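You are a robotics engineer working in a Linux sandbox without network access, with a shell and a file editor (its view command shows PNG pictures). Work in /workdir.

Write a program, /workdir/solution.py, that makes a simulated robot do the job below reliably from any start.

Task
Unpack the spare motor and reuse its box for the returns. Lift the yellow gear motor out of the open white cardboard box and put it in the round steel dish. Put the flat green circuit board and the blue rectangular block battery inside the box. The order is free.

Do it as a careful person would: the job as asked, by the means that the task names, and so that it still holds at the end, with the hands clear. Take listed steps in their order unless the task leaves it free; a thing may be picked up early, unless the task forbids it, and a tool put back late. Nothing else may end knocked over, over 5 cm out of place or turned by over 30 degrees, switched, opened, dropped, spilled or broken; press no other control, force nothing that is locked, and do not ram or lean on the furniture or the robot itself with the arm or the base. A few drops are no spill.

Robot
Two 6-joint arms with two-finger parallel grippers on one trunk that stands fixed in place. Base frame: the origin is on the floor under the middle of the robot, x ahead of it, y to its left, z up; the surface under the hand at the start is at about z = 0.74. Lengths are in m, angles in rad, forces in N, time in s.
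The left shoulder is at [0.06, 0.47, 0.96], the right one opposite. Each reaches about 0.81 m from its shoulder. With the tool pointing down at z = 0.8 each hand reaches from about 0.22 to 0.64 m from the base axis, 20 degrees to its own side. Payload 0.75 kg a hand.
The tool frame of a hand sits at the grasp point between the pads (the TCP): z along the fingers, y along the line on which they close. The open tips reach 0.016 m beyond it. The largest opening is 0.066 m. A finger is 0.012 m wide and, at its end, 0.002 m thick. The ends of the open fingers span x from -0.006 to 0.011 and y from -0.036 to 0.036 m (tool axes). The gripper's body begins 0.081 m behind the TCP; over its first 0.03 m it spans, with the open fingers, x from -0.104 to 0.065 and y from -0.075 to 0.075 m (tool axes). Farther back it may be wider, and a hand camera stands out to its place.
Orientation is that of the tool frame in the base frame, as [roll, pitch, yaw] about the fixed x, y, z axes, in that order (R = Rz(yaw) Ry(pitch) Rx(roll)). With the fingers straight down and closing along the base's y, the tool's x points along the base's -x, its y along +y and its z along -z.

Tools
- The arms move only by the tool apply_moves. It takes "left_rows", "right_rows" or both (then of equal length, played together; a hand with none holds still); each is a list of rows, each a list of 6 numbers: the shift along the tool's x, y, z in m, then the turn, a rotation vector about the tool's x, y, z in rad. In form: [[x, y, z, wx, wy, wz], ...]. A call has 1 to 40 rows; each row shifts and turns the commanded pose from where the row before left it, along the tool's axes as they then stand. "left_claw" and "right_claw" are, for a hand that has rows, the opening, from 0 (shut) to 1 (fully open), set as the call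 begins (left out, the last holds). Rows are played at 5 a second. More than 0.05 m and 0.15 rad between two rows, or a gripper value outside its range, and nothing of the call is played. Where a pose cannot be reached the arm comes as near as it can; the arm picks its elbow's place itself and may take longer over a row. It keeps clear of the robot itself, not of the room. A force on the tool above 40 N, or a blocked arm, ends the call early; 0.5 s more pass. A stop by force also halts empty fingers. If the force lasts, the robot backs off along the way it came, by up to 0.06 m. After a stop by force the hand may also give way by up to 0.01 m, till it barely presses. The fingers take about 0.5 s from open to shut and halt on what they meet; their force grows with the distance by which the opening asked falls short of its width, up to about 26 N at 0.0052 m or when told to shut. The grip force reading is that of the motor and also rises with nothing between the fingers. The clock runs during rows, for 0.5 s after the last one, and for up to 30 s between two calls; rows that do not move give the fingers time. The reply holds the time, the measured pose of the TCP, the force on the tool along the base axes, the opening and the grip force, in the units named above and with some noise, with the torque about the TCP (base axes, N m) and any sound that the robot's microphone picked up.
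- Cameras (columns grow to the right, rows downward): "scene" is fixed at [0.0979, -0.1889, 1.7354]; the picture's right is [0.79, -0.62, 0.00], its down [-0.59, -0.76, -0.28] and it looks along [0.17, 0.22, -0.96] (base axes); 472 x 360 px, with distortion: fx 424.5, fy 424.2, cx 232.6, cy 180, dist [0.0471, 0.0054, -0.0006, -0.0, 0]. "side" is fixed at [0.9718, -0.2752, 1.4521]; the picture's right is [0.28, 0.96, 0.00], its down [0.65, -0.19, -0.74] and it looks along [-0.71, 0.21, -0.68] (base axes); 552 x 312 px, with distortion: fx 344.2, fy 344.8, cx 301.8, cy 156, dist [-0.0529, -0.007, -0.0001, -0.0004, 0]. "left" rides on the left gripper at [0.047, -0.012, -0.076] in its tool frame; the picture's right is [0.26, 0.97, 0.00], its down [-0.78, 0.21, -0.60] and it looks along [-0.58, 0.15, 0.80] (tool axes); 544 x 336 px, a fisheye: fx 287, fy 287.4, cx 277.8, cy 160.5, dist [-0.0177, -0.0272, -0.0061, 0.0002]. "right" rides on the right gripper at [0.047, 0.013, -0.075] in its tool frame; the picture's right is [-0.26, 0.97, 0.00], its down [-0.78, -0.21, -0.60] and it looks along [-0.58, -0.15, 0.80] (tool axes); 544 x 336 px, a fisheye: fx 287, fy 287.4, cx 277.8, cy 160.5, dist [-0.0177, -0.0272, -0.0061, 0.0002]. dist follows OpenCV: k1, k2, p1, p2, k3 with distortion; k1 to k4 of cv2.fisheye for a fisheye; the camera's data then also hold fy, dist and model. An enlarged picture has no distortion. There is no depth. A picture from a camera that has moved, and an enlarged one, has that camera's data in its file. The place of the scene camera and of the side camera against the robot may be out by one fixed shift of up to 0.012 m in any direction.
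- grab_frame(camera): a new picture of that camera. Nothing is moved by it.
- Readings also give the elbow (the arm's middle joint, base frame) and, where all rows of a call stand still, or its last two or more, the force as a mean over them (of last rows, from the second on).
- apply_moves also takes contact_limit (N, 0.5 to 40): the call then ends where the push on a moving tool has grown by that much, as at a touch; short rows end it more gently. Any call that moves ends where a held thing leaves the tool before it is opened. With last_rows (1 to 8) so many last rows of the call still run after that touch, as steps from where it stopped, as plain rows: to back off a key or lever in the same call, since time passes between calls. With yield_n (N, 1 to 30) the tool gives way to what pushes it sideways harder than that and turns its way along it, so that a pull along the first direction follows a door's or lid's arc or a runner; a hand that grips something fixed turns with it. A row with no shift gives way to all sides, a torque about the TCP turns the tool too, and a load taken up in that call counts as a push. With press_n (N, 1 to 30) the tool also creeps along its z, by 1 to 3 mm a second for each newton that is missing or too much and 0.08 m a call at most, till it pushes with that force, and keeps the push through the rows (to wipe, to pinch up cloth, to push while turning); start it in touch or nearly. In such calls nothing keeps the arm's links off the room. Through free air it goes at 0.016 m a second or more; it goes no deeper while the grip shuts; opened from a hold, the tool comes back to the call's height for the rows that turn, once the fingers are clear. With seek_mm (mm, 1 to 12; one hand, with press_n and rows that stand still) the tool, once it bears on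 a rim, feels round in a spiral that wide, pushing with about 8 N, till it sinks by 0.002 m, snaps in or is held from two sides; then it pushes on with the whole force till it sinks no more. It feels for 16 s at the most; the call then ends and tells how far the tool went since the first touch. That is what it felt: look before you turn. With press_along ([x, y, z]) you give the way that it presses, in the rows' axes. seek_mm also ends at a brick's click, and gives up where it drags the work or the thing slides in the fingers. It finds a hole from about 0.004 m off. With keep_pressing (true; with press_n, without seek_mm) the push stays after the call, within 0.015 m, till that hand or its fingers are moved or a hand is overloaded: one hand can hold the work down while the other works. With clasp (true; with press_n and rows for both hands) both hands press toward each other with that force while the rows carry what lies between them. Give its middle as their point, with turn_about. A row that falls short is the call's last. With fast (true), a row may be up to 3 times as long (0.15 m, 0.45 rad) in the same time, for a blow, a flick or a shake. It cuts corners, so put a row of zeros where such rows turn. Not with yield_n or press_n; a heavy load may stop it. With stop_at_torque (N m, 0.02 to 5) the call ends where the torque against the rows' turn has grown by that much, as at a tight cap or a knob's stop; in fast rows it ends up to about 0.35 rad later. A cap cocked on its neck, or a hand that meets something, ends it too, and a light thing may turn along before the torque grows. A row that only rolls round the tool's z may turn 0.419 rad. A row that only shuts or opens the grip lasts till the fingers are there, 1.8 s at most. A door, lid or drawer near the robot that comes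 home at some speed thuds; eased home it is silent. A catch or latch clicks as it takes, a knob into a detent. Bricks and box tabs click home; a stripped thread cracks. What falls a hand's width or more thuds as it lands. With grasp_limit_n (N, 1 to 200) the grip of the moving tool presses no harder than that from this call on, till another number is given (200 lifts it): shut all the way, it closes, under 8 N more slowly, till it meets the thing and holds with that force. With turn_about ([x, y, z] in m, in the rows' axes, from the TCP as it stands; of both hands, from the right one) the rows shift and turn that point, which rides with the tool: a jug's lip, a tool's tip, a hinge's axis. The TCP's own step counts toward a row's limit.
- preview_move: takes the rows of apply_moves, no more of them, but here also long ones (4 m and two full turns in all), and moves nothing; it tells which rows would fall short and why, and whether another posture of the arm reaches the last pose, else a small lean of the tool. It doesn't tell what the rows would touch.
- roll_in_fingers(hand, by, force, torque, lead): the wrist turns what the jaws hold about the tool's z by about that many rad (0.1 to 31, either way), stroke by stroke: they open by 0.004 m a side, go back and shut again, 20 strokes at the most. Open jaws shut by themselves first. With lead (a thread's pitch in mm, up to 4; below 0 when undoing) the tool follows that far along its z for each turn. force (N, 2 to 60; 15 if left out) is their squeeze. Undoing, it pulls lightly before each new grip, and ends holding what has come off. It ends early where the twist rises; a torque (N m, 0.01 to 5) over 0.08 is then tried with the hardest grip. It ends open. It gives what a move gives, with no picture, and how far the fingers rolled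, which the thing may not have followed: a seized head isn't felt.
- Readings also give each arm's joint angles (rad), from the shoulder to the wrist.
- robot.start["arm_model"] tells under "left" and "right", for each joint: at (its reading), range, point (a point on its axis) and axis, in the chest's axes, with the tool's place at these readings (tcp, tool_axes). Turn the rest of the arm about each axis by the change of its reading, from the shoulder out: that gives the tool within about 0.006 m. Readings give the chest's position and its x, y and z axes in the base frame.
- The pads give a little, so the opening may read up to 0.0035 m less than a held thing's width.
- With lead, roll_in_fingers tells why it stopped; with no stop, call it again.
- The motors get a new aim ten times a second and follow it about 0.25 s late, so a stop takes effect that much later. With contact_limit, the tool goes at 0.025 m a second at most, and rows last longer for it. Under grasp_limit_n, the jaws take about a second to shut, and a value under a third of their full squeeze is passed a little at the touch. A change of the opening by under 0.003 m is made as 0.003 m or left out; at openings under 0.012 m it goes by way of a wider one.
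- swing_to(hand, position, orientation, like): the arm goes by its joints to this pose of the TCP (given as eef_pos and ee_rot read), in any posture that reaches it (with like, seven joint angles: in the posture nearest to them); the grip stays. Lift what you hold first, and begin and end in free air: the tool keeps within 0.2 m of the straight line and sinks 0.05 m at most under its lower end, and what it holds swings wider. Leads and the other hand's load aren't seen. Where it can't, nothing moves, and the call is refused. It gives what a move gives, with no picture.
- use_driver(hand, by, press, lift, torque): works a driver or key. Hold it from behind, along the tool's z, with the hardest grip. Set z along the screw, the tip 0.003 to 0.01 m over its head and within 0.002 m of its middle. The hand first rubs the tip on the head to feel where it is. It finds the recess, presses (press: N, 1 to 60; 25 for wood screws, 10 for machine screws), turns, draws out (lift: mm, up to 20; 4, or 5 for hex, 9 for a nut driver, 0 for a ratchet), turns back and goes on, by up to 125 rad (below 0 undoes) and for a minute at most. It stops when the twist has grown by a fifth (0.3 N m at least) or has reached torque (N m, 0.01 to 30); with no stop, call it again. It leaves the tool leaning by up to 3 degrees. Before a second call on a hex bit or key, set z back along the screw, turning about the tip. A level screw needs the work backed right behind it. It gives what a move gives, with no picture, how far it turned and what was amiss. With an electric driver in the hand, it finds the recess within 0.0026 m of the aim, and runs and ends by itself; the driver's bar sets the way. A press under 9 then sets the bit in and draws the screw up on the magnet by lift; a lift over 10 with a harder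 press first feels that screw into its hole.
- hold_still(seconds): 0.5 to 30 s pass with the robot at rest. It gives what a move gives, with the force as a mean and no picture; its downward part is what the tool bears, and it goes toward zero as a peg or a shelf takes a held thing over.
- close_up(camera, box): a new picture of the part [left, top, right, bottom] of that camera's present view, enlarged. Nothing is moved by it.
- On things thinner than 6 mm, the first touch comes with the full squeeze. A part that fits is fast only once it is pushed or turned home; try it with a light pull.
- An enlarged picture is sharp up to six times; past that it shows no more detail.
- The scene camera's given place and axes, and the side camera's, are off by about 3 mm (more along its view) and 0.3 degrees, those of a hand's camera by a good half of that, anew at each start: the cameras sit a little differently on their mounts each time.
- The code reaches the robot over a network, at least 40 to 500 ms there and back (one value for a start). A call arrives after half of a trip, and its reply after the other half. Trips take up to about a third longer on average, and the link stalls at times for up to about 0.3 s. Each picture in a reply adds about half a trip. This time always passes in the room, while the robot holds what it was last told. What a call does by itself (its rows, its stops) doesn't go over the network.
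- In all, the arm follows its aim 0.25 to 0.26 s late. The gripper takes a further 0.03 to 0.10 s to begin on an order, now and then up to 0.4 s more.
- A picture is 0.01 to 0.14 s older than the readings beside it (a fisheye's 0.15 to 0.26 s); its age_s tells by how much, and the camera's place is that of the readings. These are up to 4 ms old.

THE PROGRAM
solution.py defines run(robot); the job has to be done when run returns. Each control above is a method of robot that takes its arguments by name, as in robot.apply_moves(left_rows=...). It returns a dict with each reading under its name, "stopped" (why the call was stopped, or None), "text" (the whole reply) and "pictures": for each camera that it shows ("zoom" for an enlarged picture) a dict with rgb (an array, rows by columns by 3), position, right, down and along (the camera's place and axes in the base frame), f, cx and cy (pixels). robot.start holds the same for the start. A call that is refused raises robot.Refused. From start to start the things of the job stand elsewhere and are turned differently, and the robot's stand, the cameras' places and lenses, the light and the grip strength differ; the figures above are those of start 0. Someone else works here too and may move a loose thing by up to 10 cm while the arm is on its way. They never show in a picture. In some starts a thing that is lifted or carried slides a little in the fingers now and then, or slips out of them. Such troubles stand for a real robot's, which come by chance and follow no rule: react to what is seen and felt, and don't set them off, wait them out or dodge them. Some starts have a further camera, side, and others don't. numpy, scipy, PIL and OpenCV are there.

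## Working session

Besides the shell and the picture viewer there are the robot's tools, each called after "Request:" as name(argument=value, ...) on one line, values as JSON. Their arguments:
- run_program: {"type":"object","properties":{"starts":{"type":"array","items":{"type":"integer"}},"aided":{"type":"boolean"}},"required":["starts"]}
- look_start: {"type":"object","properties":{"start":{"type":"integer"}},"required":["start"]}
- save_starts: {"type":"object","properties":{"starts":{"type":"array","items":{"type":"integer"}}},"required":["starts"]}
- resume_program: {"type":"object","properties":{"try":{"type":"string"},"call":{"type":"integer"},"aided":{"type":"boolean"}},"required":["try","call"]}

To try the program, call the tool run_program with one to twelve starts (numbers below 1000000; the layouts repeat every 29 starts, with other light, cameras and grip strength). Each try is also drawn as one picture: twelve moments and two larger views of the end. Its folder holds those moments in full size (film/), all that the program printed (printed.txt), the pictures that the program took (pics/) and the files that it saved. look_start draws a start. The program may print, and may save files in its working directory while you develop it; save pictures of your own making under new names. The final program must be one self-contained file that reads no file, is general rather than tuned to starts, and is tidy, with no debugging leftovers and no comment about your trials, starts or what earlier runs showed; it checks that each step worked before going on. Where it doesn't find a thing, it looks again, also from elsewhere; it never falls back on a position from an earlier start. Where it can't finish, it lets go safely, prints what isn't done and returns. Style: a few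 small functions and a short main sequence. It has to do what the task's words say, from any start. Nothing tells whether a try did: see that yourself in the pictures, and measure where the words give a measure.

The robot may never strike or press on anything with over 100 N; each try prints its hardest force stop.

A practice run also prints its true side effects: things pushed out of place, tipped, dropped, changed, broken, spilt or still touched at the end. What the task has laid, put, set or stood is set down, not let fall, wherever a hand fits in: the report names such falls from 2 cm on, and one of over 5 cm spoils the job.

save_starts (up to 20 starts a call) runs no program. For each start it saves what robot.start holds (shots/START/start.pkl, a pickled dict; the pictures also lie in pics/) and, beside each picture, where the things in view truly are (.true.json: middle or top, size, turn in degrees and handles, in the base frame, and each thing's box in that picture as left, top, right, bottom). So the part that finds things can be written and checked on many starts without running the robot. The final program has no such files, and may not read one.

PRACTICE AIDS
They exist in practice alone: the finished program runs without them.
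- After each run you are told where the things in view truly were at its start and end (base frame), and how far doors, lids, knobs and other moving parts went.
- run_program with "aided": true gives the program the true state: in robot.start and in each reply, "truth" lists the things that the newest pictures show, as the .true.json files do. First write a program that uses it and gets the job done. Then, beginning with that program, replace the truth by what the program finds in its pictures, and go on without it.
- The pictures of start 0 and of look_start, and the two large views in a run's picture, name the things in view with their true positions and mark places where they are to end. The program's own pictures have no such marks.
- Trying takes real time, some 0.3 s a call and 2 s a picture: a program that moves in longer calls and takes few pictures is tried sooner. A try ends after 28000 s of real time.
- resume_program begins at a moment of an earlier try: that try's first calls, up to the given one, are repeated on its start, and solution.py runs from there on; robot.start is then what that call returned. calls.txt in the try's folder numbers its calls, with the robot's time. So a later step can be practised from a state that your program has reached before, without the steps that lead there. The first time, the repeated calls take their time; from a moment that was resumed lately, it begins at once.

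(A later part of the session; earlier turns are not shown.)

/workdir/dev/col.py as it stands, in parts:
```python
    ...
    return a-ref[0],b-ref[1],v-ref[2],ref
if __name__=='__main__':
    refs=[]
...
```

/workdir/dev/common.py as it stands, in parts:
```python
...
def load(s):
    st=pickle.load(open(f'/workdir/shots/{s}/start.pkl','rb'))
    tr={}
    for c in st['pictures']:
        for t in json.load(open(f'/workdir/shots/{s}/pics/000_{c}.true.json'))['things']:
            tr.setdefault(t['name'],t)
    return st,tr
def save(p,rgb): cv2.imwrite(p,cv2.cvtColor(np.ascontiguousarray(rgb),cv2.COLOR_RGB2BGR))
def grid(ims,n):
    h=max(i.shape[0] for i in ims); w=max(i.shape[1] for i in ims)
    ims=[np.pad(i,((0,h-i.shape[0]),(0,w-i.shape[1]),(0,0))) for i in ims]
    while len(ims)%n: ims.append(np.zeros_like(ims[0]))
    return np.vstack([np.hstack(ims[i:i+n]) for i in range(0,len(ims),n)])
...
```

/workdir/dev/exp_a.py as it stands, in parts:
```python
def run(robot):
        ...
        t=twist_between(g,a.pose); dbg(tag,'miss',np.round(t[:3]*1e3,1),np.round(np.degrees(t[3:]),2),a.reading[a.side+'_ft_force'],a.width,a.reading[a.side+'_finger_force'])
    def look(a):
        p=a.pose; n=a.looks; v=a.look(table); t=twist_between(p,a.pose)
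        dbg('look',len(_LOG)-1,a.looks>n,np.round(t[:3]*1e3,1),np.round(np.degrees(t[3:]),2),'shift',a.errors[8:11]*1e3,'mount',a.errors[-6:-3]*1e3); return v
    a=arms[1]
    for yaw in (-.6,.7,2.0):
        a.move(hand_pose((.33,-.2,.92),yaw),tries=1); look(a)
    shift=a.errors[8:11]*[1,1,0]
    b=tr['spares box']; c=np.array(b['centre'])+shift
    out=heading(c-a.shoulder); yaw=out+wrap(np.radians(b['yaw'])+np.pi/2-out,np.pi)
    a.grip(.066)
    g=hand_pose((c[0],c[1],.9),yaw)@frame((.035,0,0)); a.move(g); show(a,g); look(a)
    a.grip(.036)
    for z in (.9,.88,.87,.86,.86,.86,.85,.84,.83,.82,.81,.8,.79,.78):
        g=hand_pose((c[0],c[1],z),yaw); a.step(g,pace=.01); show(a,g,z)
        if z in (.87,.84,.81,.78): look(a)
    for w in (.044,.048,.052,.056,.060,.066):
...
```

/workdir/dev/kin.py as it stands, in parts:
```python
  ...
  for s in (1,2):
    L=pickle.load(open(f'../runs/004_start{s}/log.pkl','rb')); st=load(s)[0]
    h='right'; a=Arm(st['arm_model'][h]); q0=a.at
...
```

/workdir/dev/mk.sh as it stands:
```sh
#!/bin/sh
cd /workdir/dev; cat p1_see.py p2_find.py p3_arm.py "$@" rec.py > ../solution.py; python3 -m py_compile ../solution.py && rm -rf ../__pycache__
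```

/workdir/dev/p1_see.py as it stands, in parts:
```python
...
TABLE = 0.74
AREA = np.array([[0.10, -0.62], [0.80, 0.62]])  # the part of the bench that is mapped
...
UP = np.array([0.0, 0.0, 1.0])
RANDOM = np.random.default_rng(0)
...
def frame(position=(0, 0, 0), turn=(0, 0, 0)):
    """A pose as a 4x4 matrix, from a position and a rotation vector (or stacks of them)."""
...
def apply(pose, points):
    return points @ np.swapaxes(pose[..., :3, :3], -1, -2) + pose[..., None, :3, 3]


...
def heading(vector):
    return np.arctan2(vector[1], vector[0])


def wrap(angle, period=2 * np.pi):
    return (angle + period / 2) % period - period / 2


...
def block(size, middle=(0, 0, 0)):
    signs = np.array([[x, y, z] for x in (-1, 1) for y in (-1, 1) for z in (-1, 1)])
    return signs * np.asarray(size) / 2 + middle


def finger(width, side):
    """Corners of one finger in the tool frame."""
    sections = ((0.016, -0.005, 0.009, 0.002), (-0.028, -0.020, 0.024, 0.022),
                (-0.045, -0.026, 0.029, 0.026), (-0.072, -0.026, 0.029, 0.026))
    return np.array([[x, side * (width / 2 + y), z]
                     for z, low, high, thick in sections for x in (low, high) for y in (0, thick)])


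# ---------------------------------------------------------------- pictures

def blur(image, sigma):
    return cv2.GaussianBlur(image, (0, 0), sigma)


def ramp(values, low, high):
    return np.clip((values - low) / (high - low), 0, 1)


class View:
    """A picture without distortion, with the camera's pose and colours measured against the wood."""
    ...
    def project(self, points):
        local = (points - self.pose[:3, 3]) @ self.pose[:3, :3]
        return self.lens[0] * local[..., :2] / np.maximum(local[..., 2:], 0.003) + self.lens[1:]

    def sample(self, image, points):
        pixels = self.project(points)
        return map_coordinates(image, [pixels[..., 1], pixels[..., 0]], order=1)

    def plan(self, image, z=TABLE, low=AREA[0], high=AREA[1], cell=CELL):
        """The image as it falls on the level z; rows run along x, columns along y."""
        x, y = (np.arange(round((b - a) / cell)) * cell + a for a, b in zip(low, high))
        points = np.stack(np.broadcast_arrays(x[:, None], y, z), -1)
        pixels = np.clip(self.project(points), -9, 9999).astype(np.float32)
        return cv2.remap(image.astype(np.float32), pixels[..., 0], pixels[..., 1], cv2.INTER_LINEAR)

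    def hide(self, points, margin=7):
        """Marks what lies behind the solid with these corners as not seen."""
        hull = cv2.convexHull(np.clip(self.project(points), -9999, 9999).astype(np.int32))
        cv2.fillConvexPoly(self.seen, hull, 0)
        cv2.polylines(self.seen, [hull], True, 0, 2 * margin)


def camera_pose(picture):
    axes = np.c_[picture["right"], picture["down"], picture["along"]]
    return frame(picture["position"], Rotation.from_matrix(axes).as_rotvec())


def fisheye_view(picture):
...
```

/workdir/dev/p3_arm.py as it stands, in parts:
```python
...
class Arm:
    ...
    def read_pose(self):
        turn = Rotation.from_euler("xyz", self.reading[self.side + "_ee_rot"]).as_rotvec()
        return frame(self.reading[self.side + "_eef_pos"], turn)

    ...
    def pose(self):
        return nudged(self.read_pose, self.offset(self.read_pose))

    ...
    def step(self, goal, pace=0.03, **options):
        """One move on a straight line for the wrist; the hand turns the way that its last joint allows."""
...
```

View /workdir/dev/h.png

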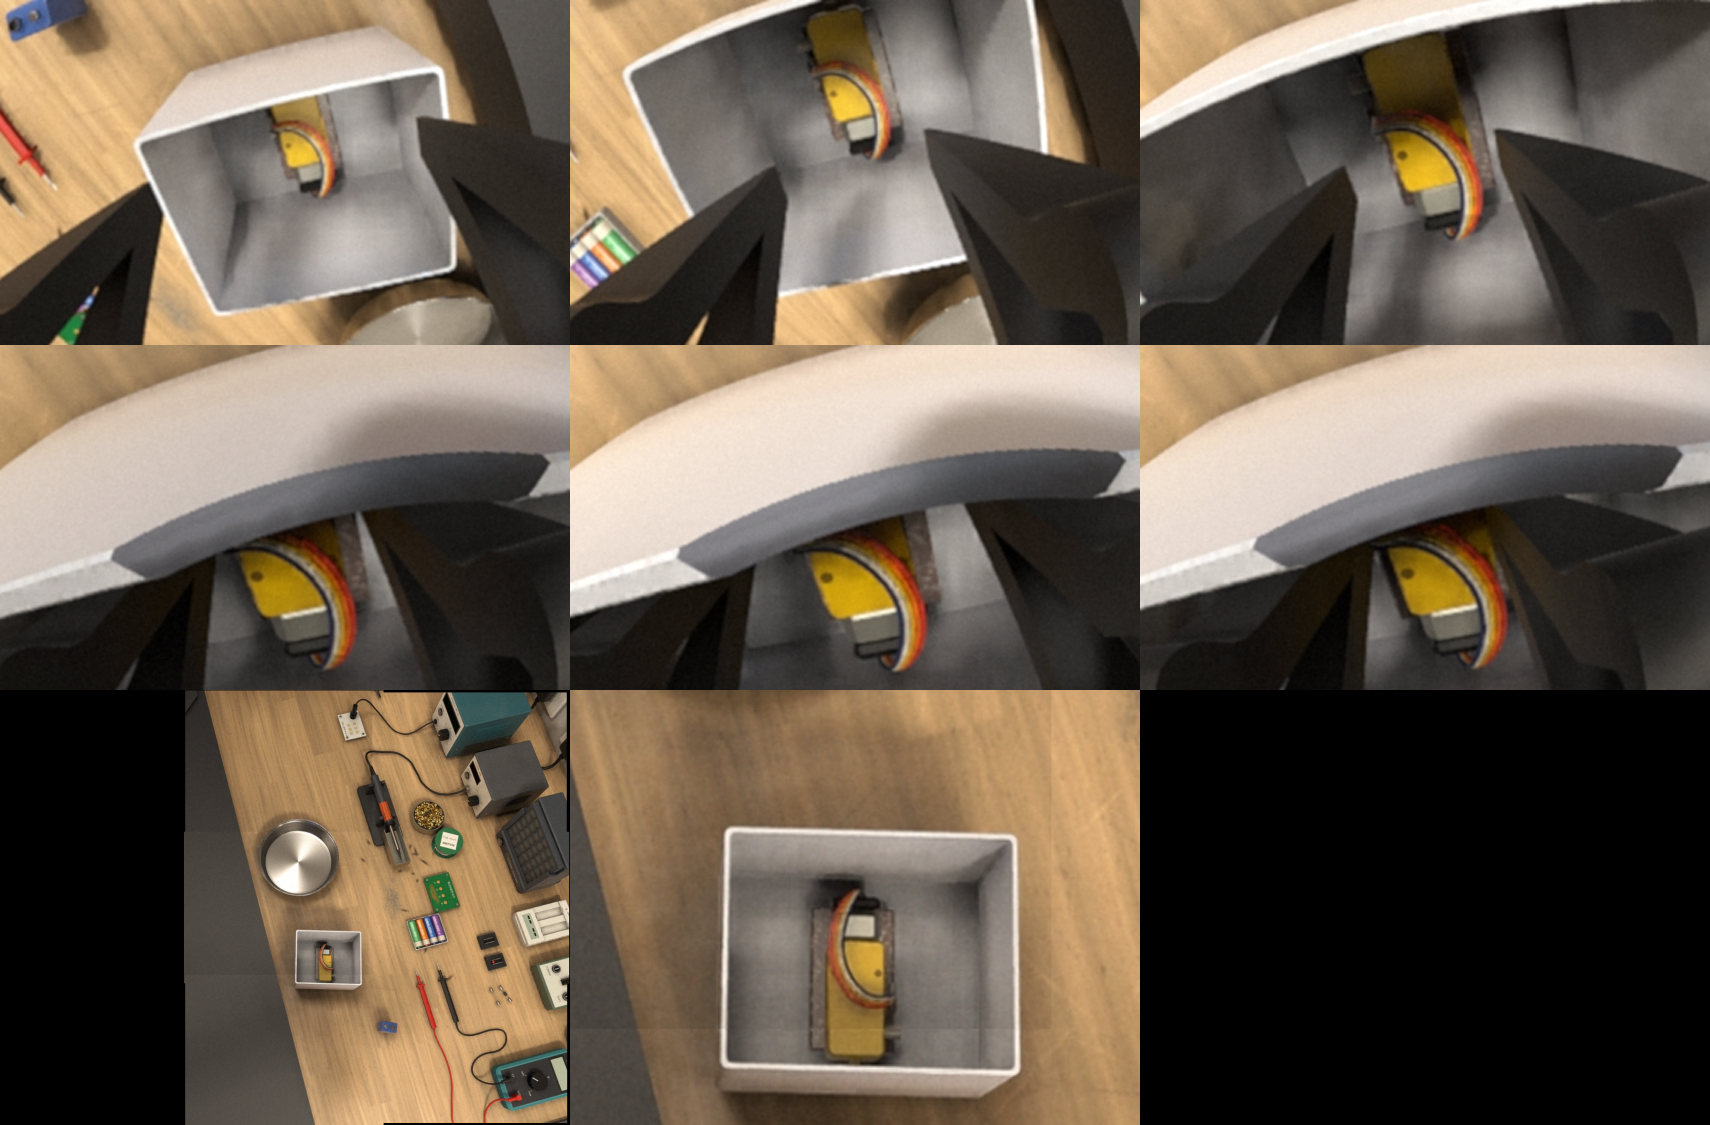

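```bash
cd /workdir/dev
cat > p2_find.py <<'EOF'


# ---------------------------------------------------------------- finding the things

def green(view):
    return ramp(view.red, -0.35, -0.7) * ramp(view.blue, 0.25, 0.1)


def blue(view):
    return ramp(view.blue, 0.42, 0.6) * ramp(view.red, -0.15, -0.3)


def yellow(view):
    return ramp(view.blue, -0.25, -0.5) * ramp(view.red, -0.35, -0.25) * ramp(view.light, -1.1, -0.8)


def pale(view):
    return (1 - view.wood) * ramp(view.light, -0.9, -0.6)


def solid(view):
    return 1 - view.wood


class Thing:
    """A thing of the job: its shape, the colour that gives it away and the colour that fills its outline."""

    def __init__(self, name, size, colour, filling, rests, disc=False):
        self.name, self.size, self.colour, self.filling, self.disc = name, np.array(size), colour, filling, disc
        self.rests = [frame(UP * height, turn) for height, turn in rests]  # the ways it can lie on a level
        self.pose = None

    def corners(self, margin=0.0):
        if not self.disc:
            return block(self.size + 2 * margin)
        angles = np.linspace(0, 2 * np.pi, 14, endpoint=False)
        return np.c_[np.cos(angles), np.sin(angles), 0 * angles] * (self.size[0] / 2 + margin)


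QUARTER = np.pi / 2
BOX = Thing("box", (0.110, 0.090, 0.097), pale, pale, [(0.0485, (0, 0, 0))])
DISH = Thing("dish", (0.150, 0.150, 0.0), pale, solid, [(0.041, (0, 0, 0))], disc=True)
BOARD = Thing("circuit board", (0.070, 0.050, 0.0016), green, green, [(0.009, (0, 0, 0))])
BATTERY = Thing("battery", (0.0265, 0.0175, 0.046), blue, solid,
                [(0.023, (0, 0, 0)), (0.00875, (QUARTER, 0, 0)), (0.01325, (0, QUARTER, 0))])
MOTOR = Thing("motor", (0.049, 0.0225, 0.019), yellow, yellow, [(0.0095, (0, 0, 0))])  # its yellow gearbox


def climb(score, start, spread, rounds=9, count=160):
    """The best parameters near start, by a narrowing random search, and their score."""
    best, spread = np.array(start, float), np.array(spread, float)
    for _ in range(rounds):
        trials = best + RANDOM.normal(size=(count, len(best))) * spread * (np.arange(count) > 0)[:, None]
        values = score(trials)
        order = np.argsort(values)[::-1]
        best, spread = trials[order[0]], np.minimum(0.3 * spread + 0.6 * trials[order[:12]].std(0), 0.75 * spread)
    return best, values[order[0]]


def within_outline(view, row_sums, corners):
    """The sums of some images within the outlines of a stack of solids, and the outlines' areas."""
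    pixels = view.project(corners)
    top, tall = pixels[..., 1].min(1), np.ptp(pixels[..., 1], axis=1)
    rows = top[:, None] + tall[:, None] * (np.arange(24) + 0.5) / 24
    a, b = (pixels[:, None, index] for index in np.triu_indices(pixels.shape[1], 1))
    part = (rows[..., None] - a[..., 1]) / (b[..., 1] - a[..., 1] + 1e-9)
    columns, crossing = a[..., 0] + part * (b[..., 0] - a[..., 0]), (part >= 0) & (part <= 1)
    left, right = np.where(crossing, columns, 1e9).min(2), np.where(crossing, columns, -1e9).max(2)
    ends = [[rows, np.clip(side - 0.5, 0, view.seen.shape[1] - 1)] for side in (left, right)]
    sums = [map_coordinates(s, ends[1], order=1) - map_coordinates(s, ends[0], order=1) for s in row_sums]
    return [values.mean(1) * tall for values in sums + [right - left]]


def outline_score(view, thing):
    """A function that tells for a stack of poses how well the thing's outline fits there, from 0 to 1."""
    images = (thing.filling(view) * view.seen, thing.colour(view) * view.seen, view.seen)
    row_sums = [np.cumsum(image, axis=1, dtype=float) for image in images]

    def score(poses):
        filled, coloured, seen, area = within_outline(view, row_sums, apply(poses, thing.corners()))
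        spilt = within_outline(view, row_sums[:1], apply(poses, thing.corners(0.005)))[0] - filled
        share = np.minimum(coloured / (0.25 * seen + 1), 1)
        return share * filled / (seen + np.maximum(spilt, 0) + 0.15 * (area - seen) + 1)
    return score


def lying(params, rest, level):
    x, y, yaw = np.moveaxis(params, -1, 0)
    return frame(np.stack([x, y, 0 * x + level], -1), np.multiply.outer(yaw, UP)) @ rest


def blobs(view, thing, level, near, radius):
    """Places in plan where a patch of the thing's colour and size stands out."""
    cell, z = 0.003, level + thing.rests[0][2, 3]
    image = view.plan(blur((thing.colour(view) * view.seen).astype(np.float32), 1.0), z, cell=cell)
    sigma = thing.size[:2].mean() / 3.3 / cell
    peaks = blur(image, sigma) - blur(image, 2 * sigma)
    cells = np.argwhere((peaks > 0.04) & (peaks == cv2.dilate(peaks, np.ones((9, 9)))))
    places = cells[np.argsort(-peaks[tuple(cells.T)])] * cell + AREA[0]
    return [place for place in places if near is None or np.linalg.norm(place - near[:2]) < radius][:8]


def best_outlines(view, thing, level, near, radius, rests):
    """The poses at which the thing's outline fits, with their scores, the best first."""
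    score, fits = outline_score(view, thing), []
    for place in blobs(view, thing, level, near, radius):
        for rest in rests:
            for yaw in (0,) if thing.disc else np.arange(3) * np.pi / 3:
                def at(params):
                    return score(lying(params, rest, level))
                params, value = climb(at, [*place, yaw], [thing.size[0] / 7] * 2 + [0.35], 4, 80)
                if value > 0.3:
                    params, value = climb(at, params, [0.002, 0.002, 0.08], 7, 80)
                    fits.append((value, lying(params, rest, level)))
    return sorted(fits, key=lambda fit: -fit[0])


def fit_rim(view, pose):
    """The box's pose by its thin bright rim, and how clearly the rim shows there."""
    along = np.linspace(-0.92, 0.92, 16)
    unit = np.concatenate([np.c_[along, 0 * along + side][:, ::flip] for side in (-1, 1) for flip in (-1, 1)])
    outward = np.fix(unit)
    rings = [np.c_[unit * (BOX.size[:2] / 2 - 0.001) + outward * off, np.full(len(unit), BOX.size[2] / 2)]
             for off in (-0.0022, 0, 0.0022)]

    def score(params):
        points = [apply(lying(params, BOX.rests[0], TABLE), ring) for ring in rings]
        inner, rim, outer = (view.sample(view.light, p) for p in points)
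        seen = view.sample(view.seen, points[0]) * view.sample(view.seen, points[2])
        clear = (np.tanh((rim - inner) / 0.35) + np.tanh((rim - outer) / 0.35)) / 2
        grey = 1 - view.sample(view.wood, points[0])
        return (clear * grey * seen).sum(1) / (0.75 * seen.sum(1) + 0.25 * len(unit))

    start = np.r_[pose[:2, 3], heading(pose[:3, 0])]
    params, value = max((climb(score, start + (0, 0, turn), [0.005, 0.005, 0.1], 9, 300) for turn in (0, 0, QUARTER)),
                        key=lambda fit: fit[1])
    return value, lying(params, BOX.rests[0], TABLE)


def tail_forward(view, pose):
    """The motor's pose with x pointing to the end where its dark cap and red wire are."""
    marks = (ramp(view.light, -0.7, -1.2) + 2 * ramp(view.red, 0.3, 0.6)) * view.seen
    spots = np.mgrid[0.0:0.043:0.002, -0.010:0.011:0.002, 0.008:1:1].reshape(3, -1).T
    return max((pose, pose @ frame(turn=UP * np.pi)), key=lambda p: view.sample(marks, apply(p, spots)).sum())
EOF
cat > t_find.py <<'EOF'
import sys,time,pickle
exec(open('p1_see.py').read()+open('p2_find.py').read())
from common import load,save,grid
def draw(view,thing,pose,im,col=(255,0,255)):
    h=cv2.convexHull((view.project(apply(pose,thing.corners()))*16).astype(np.int32)); cv2.polylines(im,[h],True,col,1,cv2.LINE_AA,4)
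def stitch(st,tiles):
    class R:
        start=st
        def close_up(s,**k): return {'pictures':{'zoom':next(it)}}
    whole=st['pictures']['scene']; pose=camera_pose(whole); parts=int(np.ceil(1050*(pose[2,3]-TABLE)/whole['f']))
    lens=np.array([whole['f'],whole['cx'],whole['cy']])*parts; size=(472*parts,360*parts)
    rgb,seen=np.zeros(size[::-1]+(3,),np.uint8),np.zeros(size[::-1],bool)
    for tile in tiles:
        scale=lens[0]/tile['f']; warp=np.array([[scale,0,lens[1]-scale*tile['cx']],[0,scale,lens[2]-scale*tile['cy']]])
        inside=cv2.warpAffine(np.ones(tile['rgb'].shape[:2],np.float32),warp,size)>.999
        rgb[inside]=cv2.warpAffine(tile['rgb'],warp,size)[inside]; seen|=inside
    return View(rgb,seen,lens,pose)
NAMES={'spares box':BOX,'parts dish':DISH,'blinker kit board':BOARD,'block battery':BATTERY,'gear motor':MOTOR}
def report(view,tr,im,near=False):
    out=[]
    for n,th in NAMES.items():
        c=np.array(tr[n].get('centre',tr[n].get('top'))); t=time.time()
        f=best_outlines(view,th,TABLE+(.014 if th is MOTOR else 0),c if near else None,.12,th.rests[:1])
        if th is BOX: f=sorted([fit_rim(view,p)+(v,) for v,p in f[:6]],key=lambda x:-x[0])
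        if not f: out.append(n[-5:]+' none'); continue
        v,p=f[0][:2]; other=[x[0] for x in f if np.linalg.norm(x[1][:2,3]-p[:2,3])>.03]
        if th is MOTOR: p=tail_forward(view,p); draw(view,th,p,im); p=p@frame((.01,0,0))
        else: draw(view,th,p,im)
        dy=np.degrees(wrap(heading(p[:3,0])-np.radians(tr[n]['yaw']+(90 if th is MOTOR else 0)),2*np.pi if th is MOTOR else np.pi))
        out.append('%s %.2f/%.2f (%.0f,%.0f,%.0f)'%(n[-5:],v,max(other+[0]),*((p[:2,3]-c[:2])*1e3),0 if th is DISH else dy))
    return ' | '.join(out)
if __name__=='__main__':
    R=pickle.load(open('reg.pkl','rb')); ims=[]
    for s in (1,2,3,10):
        st,tr=load(s); L=pickle.load(open(f'../runs/004_start{s}/log.pkl','rb'))
        view=stitch(st,[e[2]['pictures']['zoom'] for e in L if e[0]=='tile']); im=view.rgb.copy(); t=time.time()
        print(s,report(view,tr,im),'%.1fs'%(time.time()-t))
        if s in (1,3):
          G=[e for e in L if e[0]=='grab']
          for k in (0,6,7,11,17,22,27):
            h=G[k][1]; v=fisheye_view(G[k][2]['pictures'][h]); rd=G[k][3]
            tool=frame(rd[h+'_eef_pos'],Rotation.from_euler('xyz',rd[h+'_ee_rot']).as_rotvec())
            for sd in (-1,1): v.hide(apply(tool,finger(.066,sd)))
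            r=R[(s,h)][k%16][3]; v.pose[:3,3]=r[0]; v.pose[:3,:3]=r[1]; im=(v.rgb*(.5+.5*v.seen[...,None])).astype(np.uint8)
            print('   ',k,report(v,tr,im,True)); ims.append(im)
    save('h.png',grid([ims[i] for i in (0,1,3,4,9,13)],3))
EOF
python3 t_find.py
```

```text
1 s box 0.89/0.11 (-9,2,0) |  dish 0.96/0.69 (-9,3,0) | board 0.79/0.30 (-9,3,-1) | ttery 0.57/0.47 (140,254,-74) | motor 0.66/0.45 (-12,3,-1) 2.5s
    0 s box 0.04/0.00 (196,38,-30) |  dish 0.96/0.00 (-9,3,0) | board 0.70/0.00 (-10,5,2) | ttery none | motor none
    6 s box 0.62/0.00 (-9,2,0) |  dish none | board none | ttery 0.92/0.00 (-9,1,-12) | motor 0.59/0.00 (-10,-0,7)
    7 s box 0.60/0.19 (-10,2,0) |  dish none | board 0.74/0.00 (-12,1,0) | ttery none | motor 0.57/0.00 (-8,6,3)
    11 s box none |  dish none | board 0.75/0.00 (-9,2,0) | ttery none | motor none
    17 s box 0.08/0.00 (110,-15,-57) |  dish none | board 0.70/0.00 (-11,1,1) | ttery 0.95/0.00 (-9,2,-3) | motor none
    22 s box 0.63/0.00 (-10,3,0) |  dish 0.60/0.00 (-8,5,0) | board none | ttery none | motor 0.59/0.00 (-9,6,4)
    27 s box none |  dish none | board 0.82/0.34 (-9,3,-0) | ttery none | motor none
2 s box 0.85/0.19 (1,-6,-0) |  dish 0.97/0.89 (2,-6,0) | board 0.82/0.42 (2,-7,-0) | ttery 0.95/0.70 (1,-6,-1) | motor 0.62/0.41 (2,-4,-10) 2.5s
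3 s box 0.76/0.09 (5,4,-0) |  dish 0.95/0.76 (4,6,0) | board 0.82/0.41 (7,4,1) | ttery 0.94/0.72 (6,2,2) | motor 0.60/0.46 (4,6,-4) 2.4s
    0 s box none |  dish 0.94/0.00 (8,9,0) | board 0.78/0.00 (4,5,-0) | ttery none | motor none
    6 s box 0.37/0.27 (16,-5,-90) |  dish none | board none | ttery none | motor 0.52/0.00 (3,4,1)
    7 s box 0.52/0.00 (5,5,0) |  dish 0.53/0.00 (-88,-25,0) | board 0.33/0.00 (27,123,52) | ttery none | motor 0.66/0.00 (3,7,-1)
    11 s box none |  dish none | board 0.83/0.00 (8,5,-1) | ttery none | motor none
    17 s box none |  dish none | board 0.77/0.00 (6,3,-0) | ttery 0.94/0.00 (5,2,4) | motor none
    22 s box 0.51/0.00 (5,5,0) |  dish none | board none | ttery none | motor 0.60/0.00 (-3,-18,-81)
    27 s box none |  dish none | board 0.81/0.38 (7,5,1) | ttery none | motor none
10 s box 0.86/0.10 (4,0,0) |  dish 0.94/0.93 (6,-0,0) | board 0.77/0.41 (5,0,-0) | ttery 0.88/0.59 (5,-2,3) | motor 0.56/0.38 (7,-2,-1) 2.5s
```

View /workdir/dev/h.png

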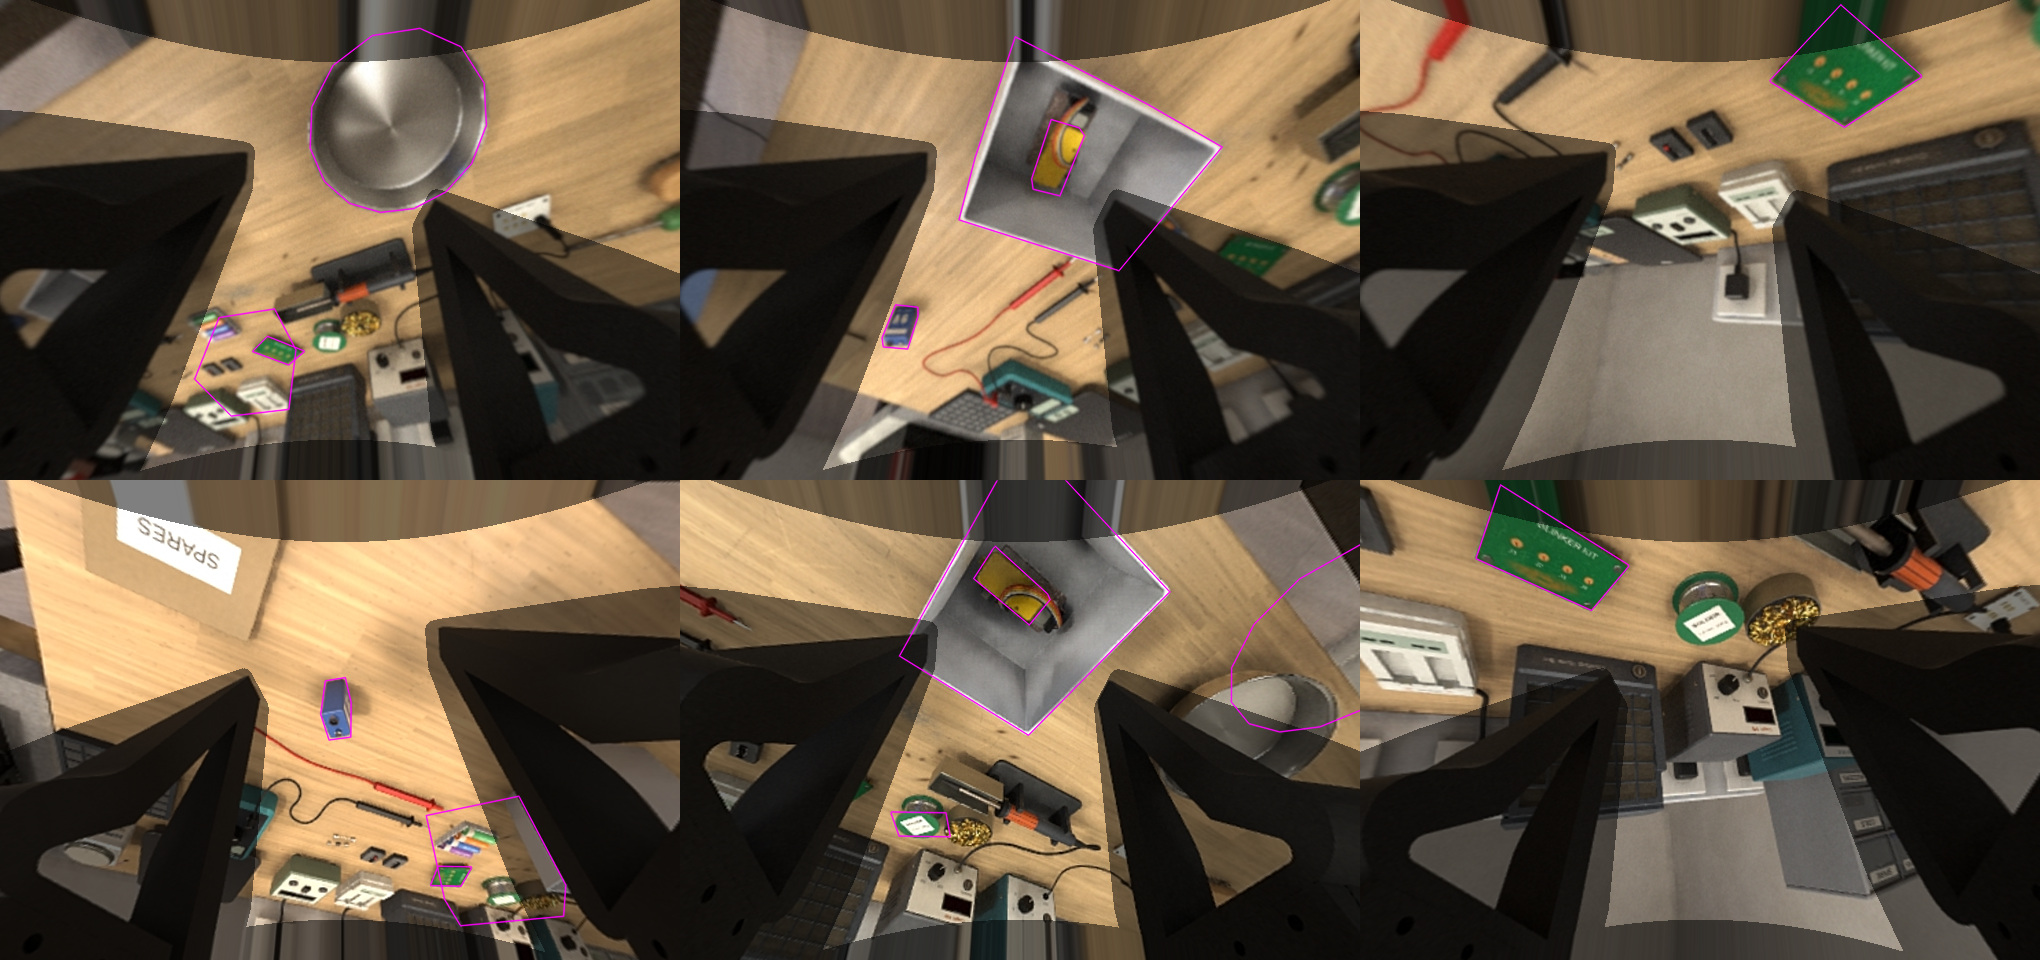

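```bash
cd /workdir; ls; ls dev; cat dev/p1_see.py
```

```text
dev
pics
runs
shots
solution.py
start0
col.py
common.py
exp_a.py
fitm.py
g0.png
g12.png
g18.png
g24.png
g6.png
h.png
kin.py
lib0.py
mk.sh
ortho.py
p1_see.py
p2_find.py
p3_arm.py
prof.py
rec.py
reg.pkl
reg.py
t_find.py
import cv2
import numpy as np
from scipy.ndimage import map_coordinates
from scipy.spatial.transform import Rotation

TABLE = 0.74
AREA = np.array([[0.10, -0.62], [0.80, 0.62]])  # the part of the bench that is mapped
CELL = 0.001                                    # side of a map cell
UP = np.array([0.0, 0.0, 1.0])
RANDOM = np.random.default_rng(0)


# ---------------------------------------------------------------- geometry

def frame(position=(0, 0, 0), turn=(0, 0, 0)):
    """A pose as a 4x4 matrix, from a position and a rotation vector (or stacks of them)."""
    position, turn = np.broadcast_arrays(np.asarray(position, float), np.asarray(turn, float))
    pose = np.zeros(position.shape[:-1] + (4, 4))
    pose[..., :3, :3] = Rotation.from_rotvec(turn.copy()).as_matrix()
    pose[..., :3, 3] = position
    pose[..., 3, 3] = 1
    return pose


def apply(pose, points):
    return points @ np.swapaxes(pose[..., :3, :3], -1, -2) + pose[..., None, :3, 3]


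def turn_of(matrix):
    return Rotation.from_matrix(matrix[:3, :3]).as_rotvec()


def nudged(pose, twist):
    """The pose shifted and turned about its own origin, both along the base's axes."""
    moved = frame(turn=twist[3:]) @ pose
    moved[:3, 3] = pose[:3, 3] + twist[:3]
    return moved


def twist_between(a, b):
    return np.r_[b[:3, 3] - a[:3, 3], turn_of(b[:3, :3] @ a[:3, :3].T)]


def heading(vector):
    return np.arctan2(vector[1], vector[0])


def wrap(angle, period=2 * np.pi):
    return (angle + period / 2) % period - period / 2


def hand_pose(position, yaw, tilt=0.0, roll=0.0):
    """Fingers down, the camera looking toward yaw, the tips tilted that way and rolled sideways."""
    return frame(position, UP * yaw) @ frame(turn=(0, np.pi - tilt, 0)) @ frame(turn=(roll, 0, 0))


def block(size, middle=(0, 0, 0)):
    signs = np.array([[x, y, z] for x in (-1, 1) for y in (-1, 1) for z in (-1, 1)])
    return signs * np.asarray(size) / 2 + middle


def finger(width, side):
    """Corners of one finger in the tool frame."""
    sections = ((0.016, -0.005, 0.009, 0.002), (-0.028, -0.020, 0.024, 0.022),
                (-0.045, -0.026, 0.029, 0.026), (-0.072, -0.026, 0.029, 0.026))
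    return np.array([[x, side * (width / 2 + y), z]
                     for z, low, high, thick in sections for x in (low, high) for y in (0, thick)])


# ---------------------------------------------------------------- pictures

def blur(image, sigma):
    return cv2.GaussianBlur(image, (0, 0), sigma)


def ramp(values, low, high):
    return np.clip((values - low) / (high - low), 0, 1)


class View:
    """A picture without distortion, with the camera's pose and colours measured against the wood."""

    def __init__(self, rgb, seen, lens, pose):
        self.rgb, self.seen, self.lens, self.pose = rgb, seen.astype(np.float32), lens, pose
        log = np.log(blur(rgb.astype(np.float32), 0.7) + 6)
        red, blue, light = log[..., 0] - log[..., 1], log[..., 2] - log[..., 1], log[..., 1]
        wood = seen & (abs(red - 0.25) < 0.2) & (abs(blue + 0.45) < 0.25) & (light > 4.2)
        if wood.sum() < 500:
            usual = (0.21, -0.35, 5.0)
        else:
            usual = [np.median(channel[wood]) for channel in (red, blue, light)]
        self.red, self.blue, self.light = red - usual[0], blue - usual[1], light - usual[2]
        self.wood = ramp(np.hypot(self.red / 1.5, self.blue), 0.17, 0.11) * ramp(self.light, -1.3, -1.0)

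    def project(self, points):
        local = (points - self.pose[:3, 3]) @ self.pose[:3, :3]
        return self.lens[0] * local[..., :2] / np.maximum(local[..., 2:], 0.003) + self.lens[1:]

    def sample(self, image, points):
        pixels = self.project(points)
        return map_coordinates(image, [pixels[..., 1], pixels[..., 0]], order=1)

    def plan(self, image, z=TABLE, low=AREA[0], high=AREA[1], cell=CELL):
        """The image as it falls on the level z; rows run along x, columns along y."""
        x, y = (np.arange(round((b - a) / cell)) * cell + a for a, b in zip(low, high))
        points = np.stack(np.broadcast_arrays(x[:, None], y, z), -1)
        pixels = np.clip(self.project(points), -9, 9999).astype(np.float32)
        return cv2.remap(image.astype(np.float32), pixels[..., 0], pixels[..., 1], cv2.INTER_LINEAR)

    def hide(self, points, margin=7):
        """Marks what lies behind the solid with these corners as not seen."""
        hull = cv2.convexHull(np.clip(self.project(points), -9999, 9999).astype(np.int32))
        cv2.fillConvexPoly(self.seen, hull, 0)
        cv2.polylines(self.seen, [hull], True, 0, 2 * margin)


def camera_pose(picture):
    axes = np.c_[picture["right"], picture["down"], picture["along"]]
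    return frame(picture["position"], Rotation.from_matrix(axes).as_rotvec())


def fisheye_view(picture):
    lens = np.array([picture["f"], 340.0, 240.0])
    source = np.array([[picture["f"], 0, picture["cx"]], [0, picture["fy"], picture["cy"]], [0, 0, 1]])
    target = np.array([[lens[0], 0, lens[1]], [0, lens[0], lens[2]], [0, 0, 1]])
    u, v = cv2.fisheye.initUndistortRectifyMap(source, np.array(picture["dist"], float), np.eye(3),
                                               target, (680, 480), cv2.CV_32FC1)
    rows, columns = picture["rgb"].shape[:2]
    seen = (u > 2) & (u < columns - 3) & (v > 2) & (v < rows - 3) & (np.hypot(u - picture["cx"], v - picture["cy"]) < 272)
    rgb = cv2.remap(picture["rgb"], u, v, cv2.INTER_CUBIC, borderMode=cv2.BORDER_REPLICATE)
    return View(rgb, seen, lens, camera_pose(picture))


def scene_view(robot):
    """A sharp picture of the bench, joined from close-ups of the scene camera."""
    whole = robot.start["pictures"]["scene"]
    rows, columns = whole["rgb"].shape[:2]
    pose = camera_pose(whole)
    parts = int(np.ceil(1050 * (pose[2, 3] - TABLE) / whole["f"]))
    lens = np.array([whole["f"], whole["cx"], whole["cy"]]) * parts
    size = (columns * parts, rows * parts)
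    local = (np.mgrid[0.22:0.69:0.02, -0.48:0.53:0.02, TABLE:1:1].reshape(3, -1).T - pose[:3, 3]) @ pose[:3, :3]
    wanted = (lens[0] * local[:, :2] / local[:, 2:] + lens[1:]) // (columns, rows)
    rgb, seen = np.zeros(size[::-1] + (3,), np.uint8), np.zeros(size[::-1], bool)
    for i, j in np.unique(wanted[((wanted >= 0) & (wanted < parts)).all(1)], axis=0):
        box = np.array([i * columns, j * rows, (i + 1) * columns, (j + 1) * rows]) / parts + (-4, -3, 4, 3)
        box = np.clip(box, 0, (columns, rows) * 2).astype(int)
        tile = robot.close_up(camera="scene", box=box.tolist())["pictures"]["zoom"]
        scale = lens[0] / tile["f"]
        warp = np.array([[scale, 0, lens[1] - scale * tile["cx"]], [0, scale, lens[2] - scale * tile["cy"]]])
        inside = cv2.warpAffine(np.ones(tile["rgb"].shape[:2], np.float32), warp, size) > 0.999
        rgb[inside] = cv2.warpAffine(tile["rgb"], warp, size)[inside]
        seen |= inside
    return View(rgb, seen, lens, pose)


# ---------------------------------------------------------------- where a hand camera truly is

def grain(view, low=AREA[0], high=AREA[1]):
    """The wood's grain in plan, at an even contrast, and where there is any."""
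    light = view.plan(view.light + view.blue / 2, TABLE, low, high)
    bare = (view.plan(view.wood * view.seen, TABLE, low, high) > 0.3) & (blur(abs(light - blur(light, 2.5)), 1) < 0.07)
    bare = cv2.erode(bare.astype(np.float32), np.ones((5, 5)))
    fine = (light - blur(light * bare, 2.5) / (blur(bare, 2.5) + 1e-4)) * bare
    fine /= np.sqrt(blur(fine * fine, 8) / (blur(bare, 8) + 1e-3)) + 0.003
    return np.clip(fine, -2.5, 2.5), bare


def match_grain(view, table, search, half, stride):
    """Places where patches of the view's grain seem to lie, and how far off the table's map has them."""
    height = view.pose[2, 3] - TABLE
    middle = (view.pose[:2, 3] + 0.6 * height * view.pose[:2, 2] - AREA[0]) / CELL
    span = min(1.5 * height + 0.05, 0.3) / CELL
    low, high = (np.clip(middle + s, search, np.array(table.shape) - search).astype(int) for s in (-span, span))
    found = []
    if min(high - low) > 2 * half:
        fine, bare = grain(view, AREA[0] + low * CELL, AREA[0] + high * CELL)
        for i in range(half, fine.shape[0] - half, stride):
            for j in range(half, fine.shape[1] - half, stride):
                patch = np.s_[i - half:i + half + 1, j - half:j + half + 1]
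                if bare[patch].mean() < 0.6:
                    continue
                (x, y), wide = low + (i, j), half + search
                fit = cv2.matchTemplate(table[x - wide:x + wide + 1, y - wide:y + wide + 1], fine[patch], cv2.TM_CCORR)
                a, b = np.unravel_index(fit.argmax(), fit.shape)
                strong = fit[a, b] > 0.25 * np.sqrt((fine[patch] ** 2).sum() * fine[patch].size)
                if strong and min(a, b) > 0 and max(a, b) < 2 * search:
                    found.append([x, y, a - search + vertex(fit[a - 1:a + 2, b]), b - search + vertex(fit[a, b - 1:b + 2])])
    found = np.reshape(found, (-1, 4)) * CELL
    return np.c_[found[:, :2] + AREA[0], np.full(len(found), TABLE)], found[:, 2:]


def vertex(three):
    return (three[0] - three[2]) / (2 * (three[0] + three[2] - 2 * three[1]) - 1e-9)


def solve_camera(pose, places, shifts, tolerance):
    """The camera pose that explains most of the shifts, their number, and the pose's information matrix."""
    if len(places) < 8:
        return pose, 0, None
    rays = places - pose[:3, 3]
    moves = [np.broadcast_to(axis, rays.shape) for axis in np.eye(3)] + [np.cross(axis, rays) for axis in np.eye(3)]
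    slopes = np.stack([move[:, :2] - rays[:, :2] * move[:, 2:] / rays[:, 2:] for move in moves], -1)
    prior = np.diag([0.08] * 3 + [0.012] * 3) ** 2
    picks = RANDOM.integers(len(places), size=(600, 3))
    a, b = slopes[picks].reshape(-1, 6, 6).transpose(0, 2, 1), shifts[picks].reshape(-1, 6, 1)
    guesses = np.linalg.solve(a @ a.transpose(0, 2, 1) + prior, a @ b)[..., 0]
    misses = np.linalg.norm(np.einsum("nij,kj->kni", slopes, guesses) - shifts, axis=2)
    twist = guesses[np.maximum(0, tolerance - misses).sum(1).argmax()]
    for _ in range(6):
        weights = np.maximum(0, 1 - ((slopes @ twist - shifts) ** 2).sum(1) / tolerance ** 2)
        a = (slopes * weights[:, None, None]).reshape(-1, 6)
        twist = np.linalg.solve(a.T @ a + prior / 10, a.T @ (shifts * weights[:, None]).ravel())
    return nudged(pose, twist), int((weights > 0).sum()), (a.T @ a + prior / 10) / 0.0015 ** 2


def register(view, table, roughly_known):
    """Corrects the view's pose by the wood's grain. Returns how sure that is, or None if it failed."""
    expected, tries = view.pose, []
    for yaw in (0,) if roughly_known else (0, 0.08, -0.08):
        view.pose = nudged(expected, np.r_[0, 0, 0, UP * yaw])
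        matches = match_grain(view, table, 14 if roughly_known else 50, 18, 16)
        tries.append(solve_camera(view.pose, *matches, 0.004))
    view.pose = max(tries, key=lambda result: result[1])[0]
    for search, tolerance in ((9, 0.002), (4, 0.0012)):
        places, shifts = match_grain(view, table, search, 14, 9)
        view.pose, count, information = solve_camera(view.pose, places, shifts, tolerance)
    if count < max(30, 0.5 * len(places)):
        view.pose = expected
        return None
    return information
```

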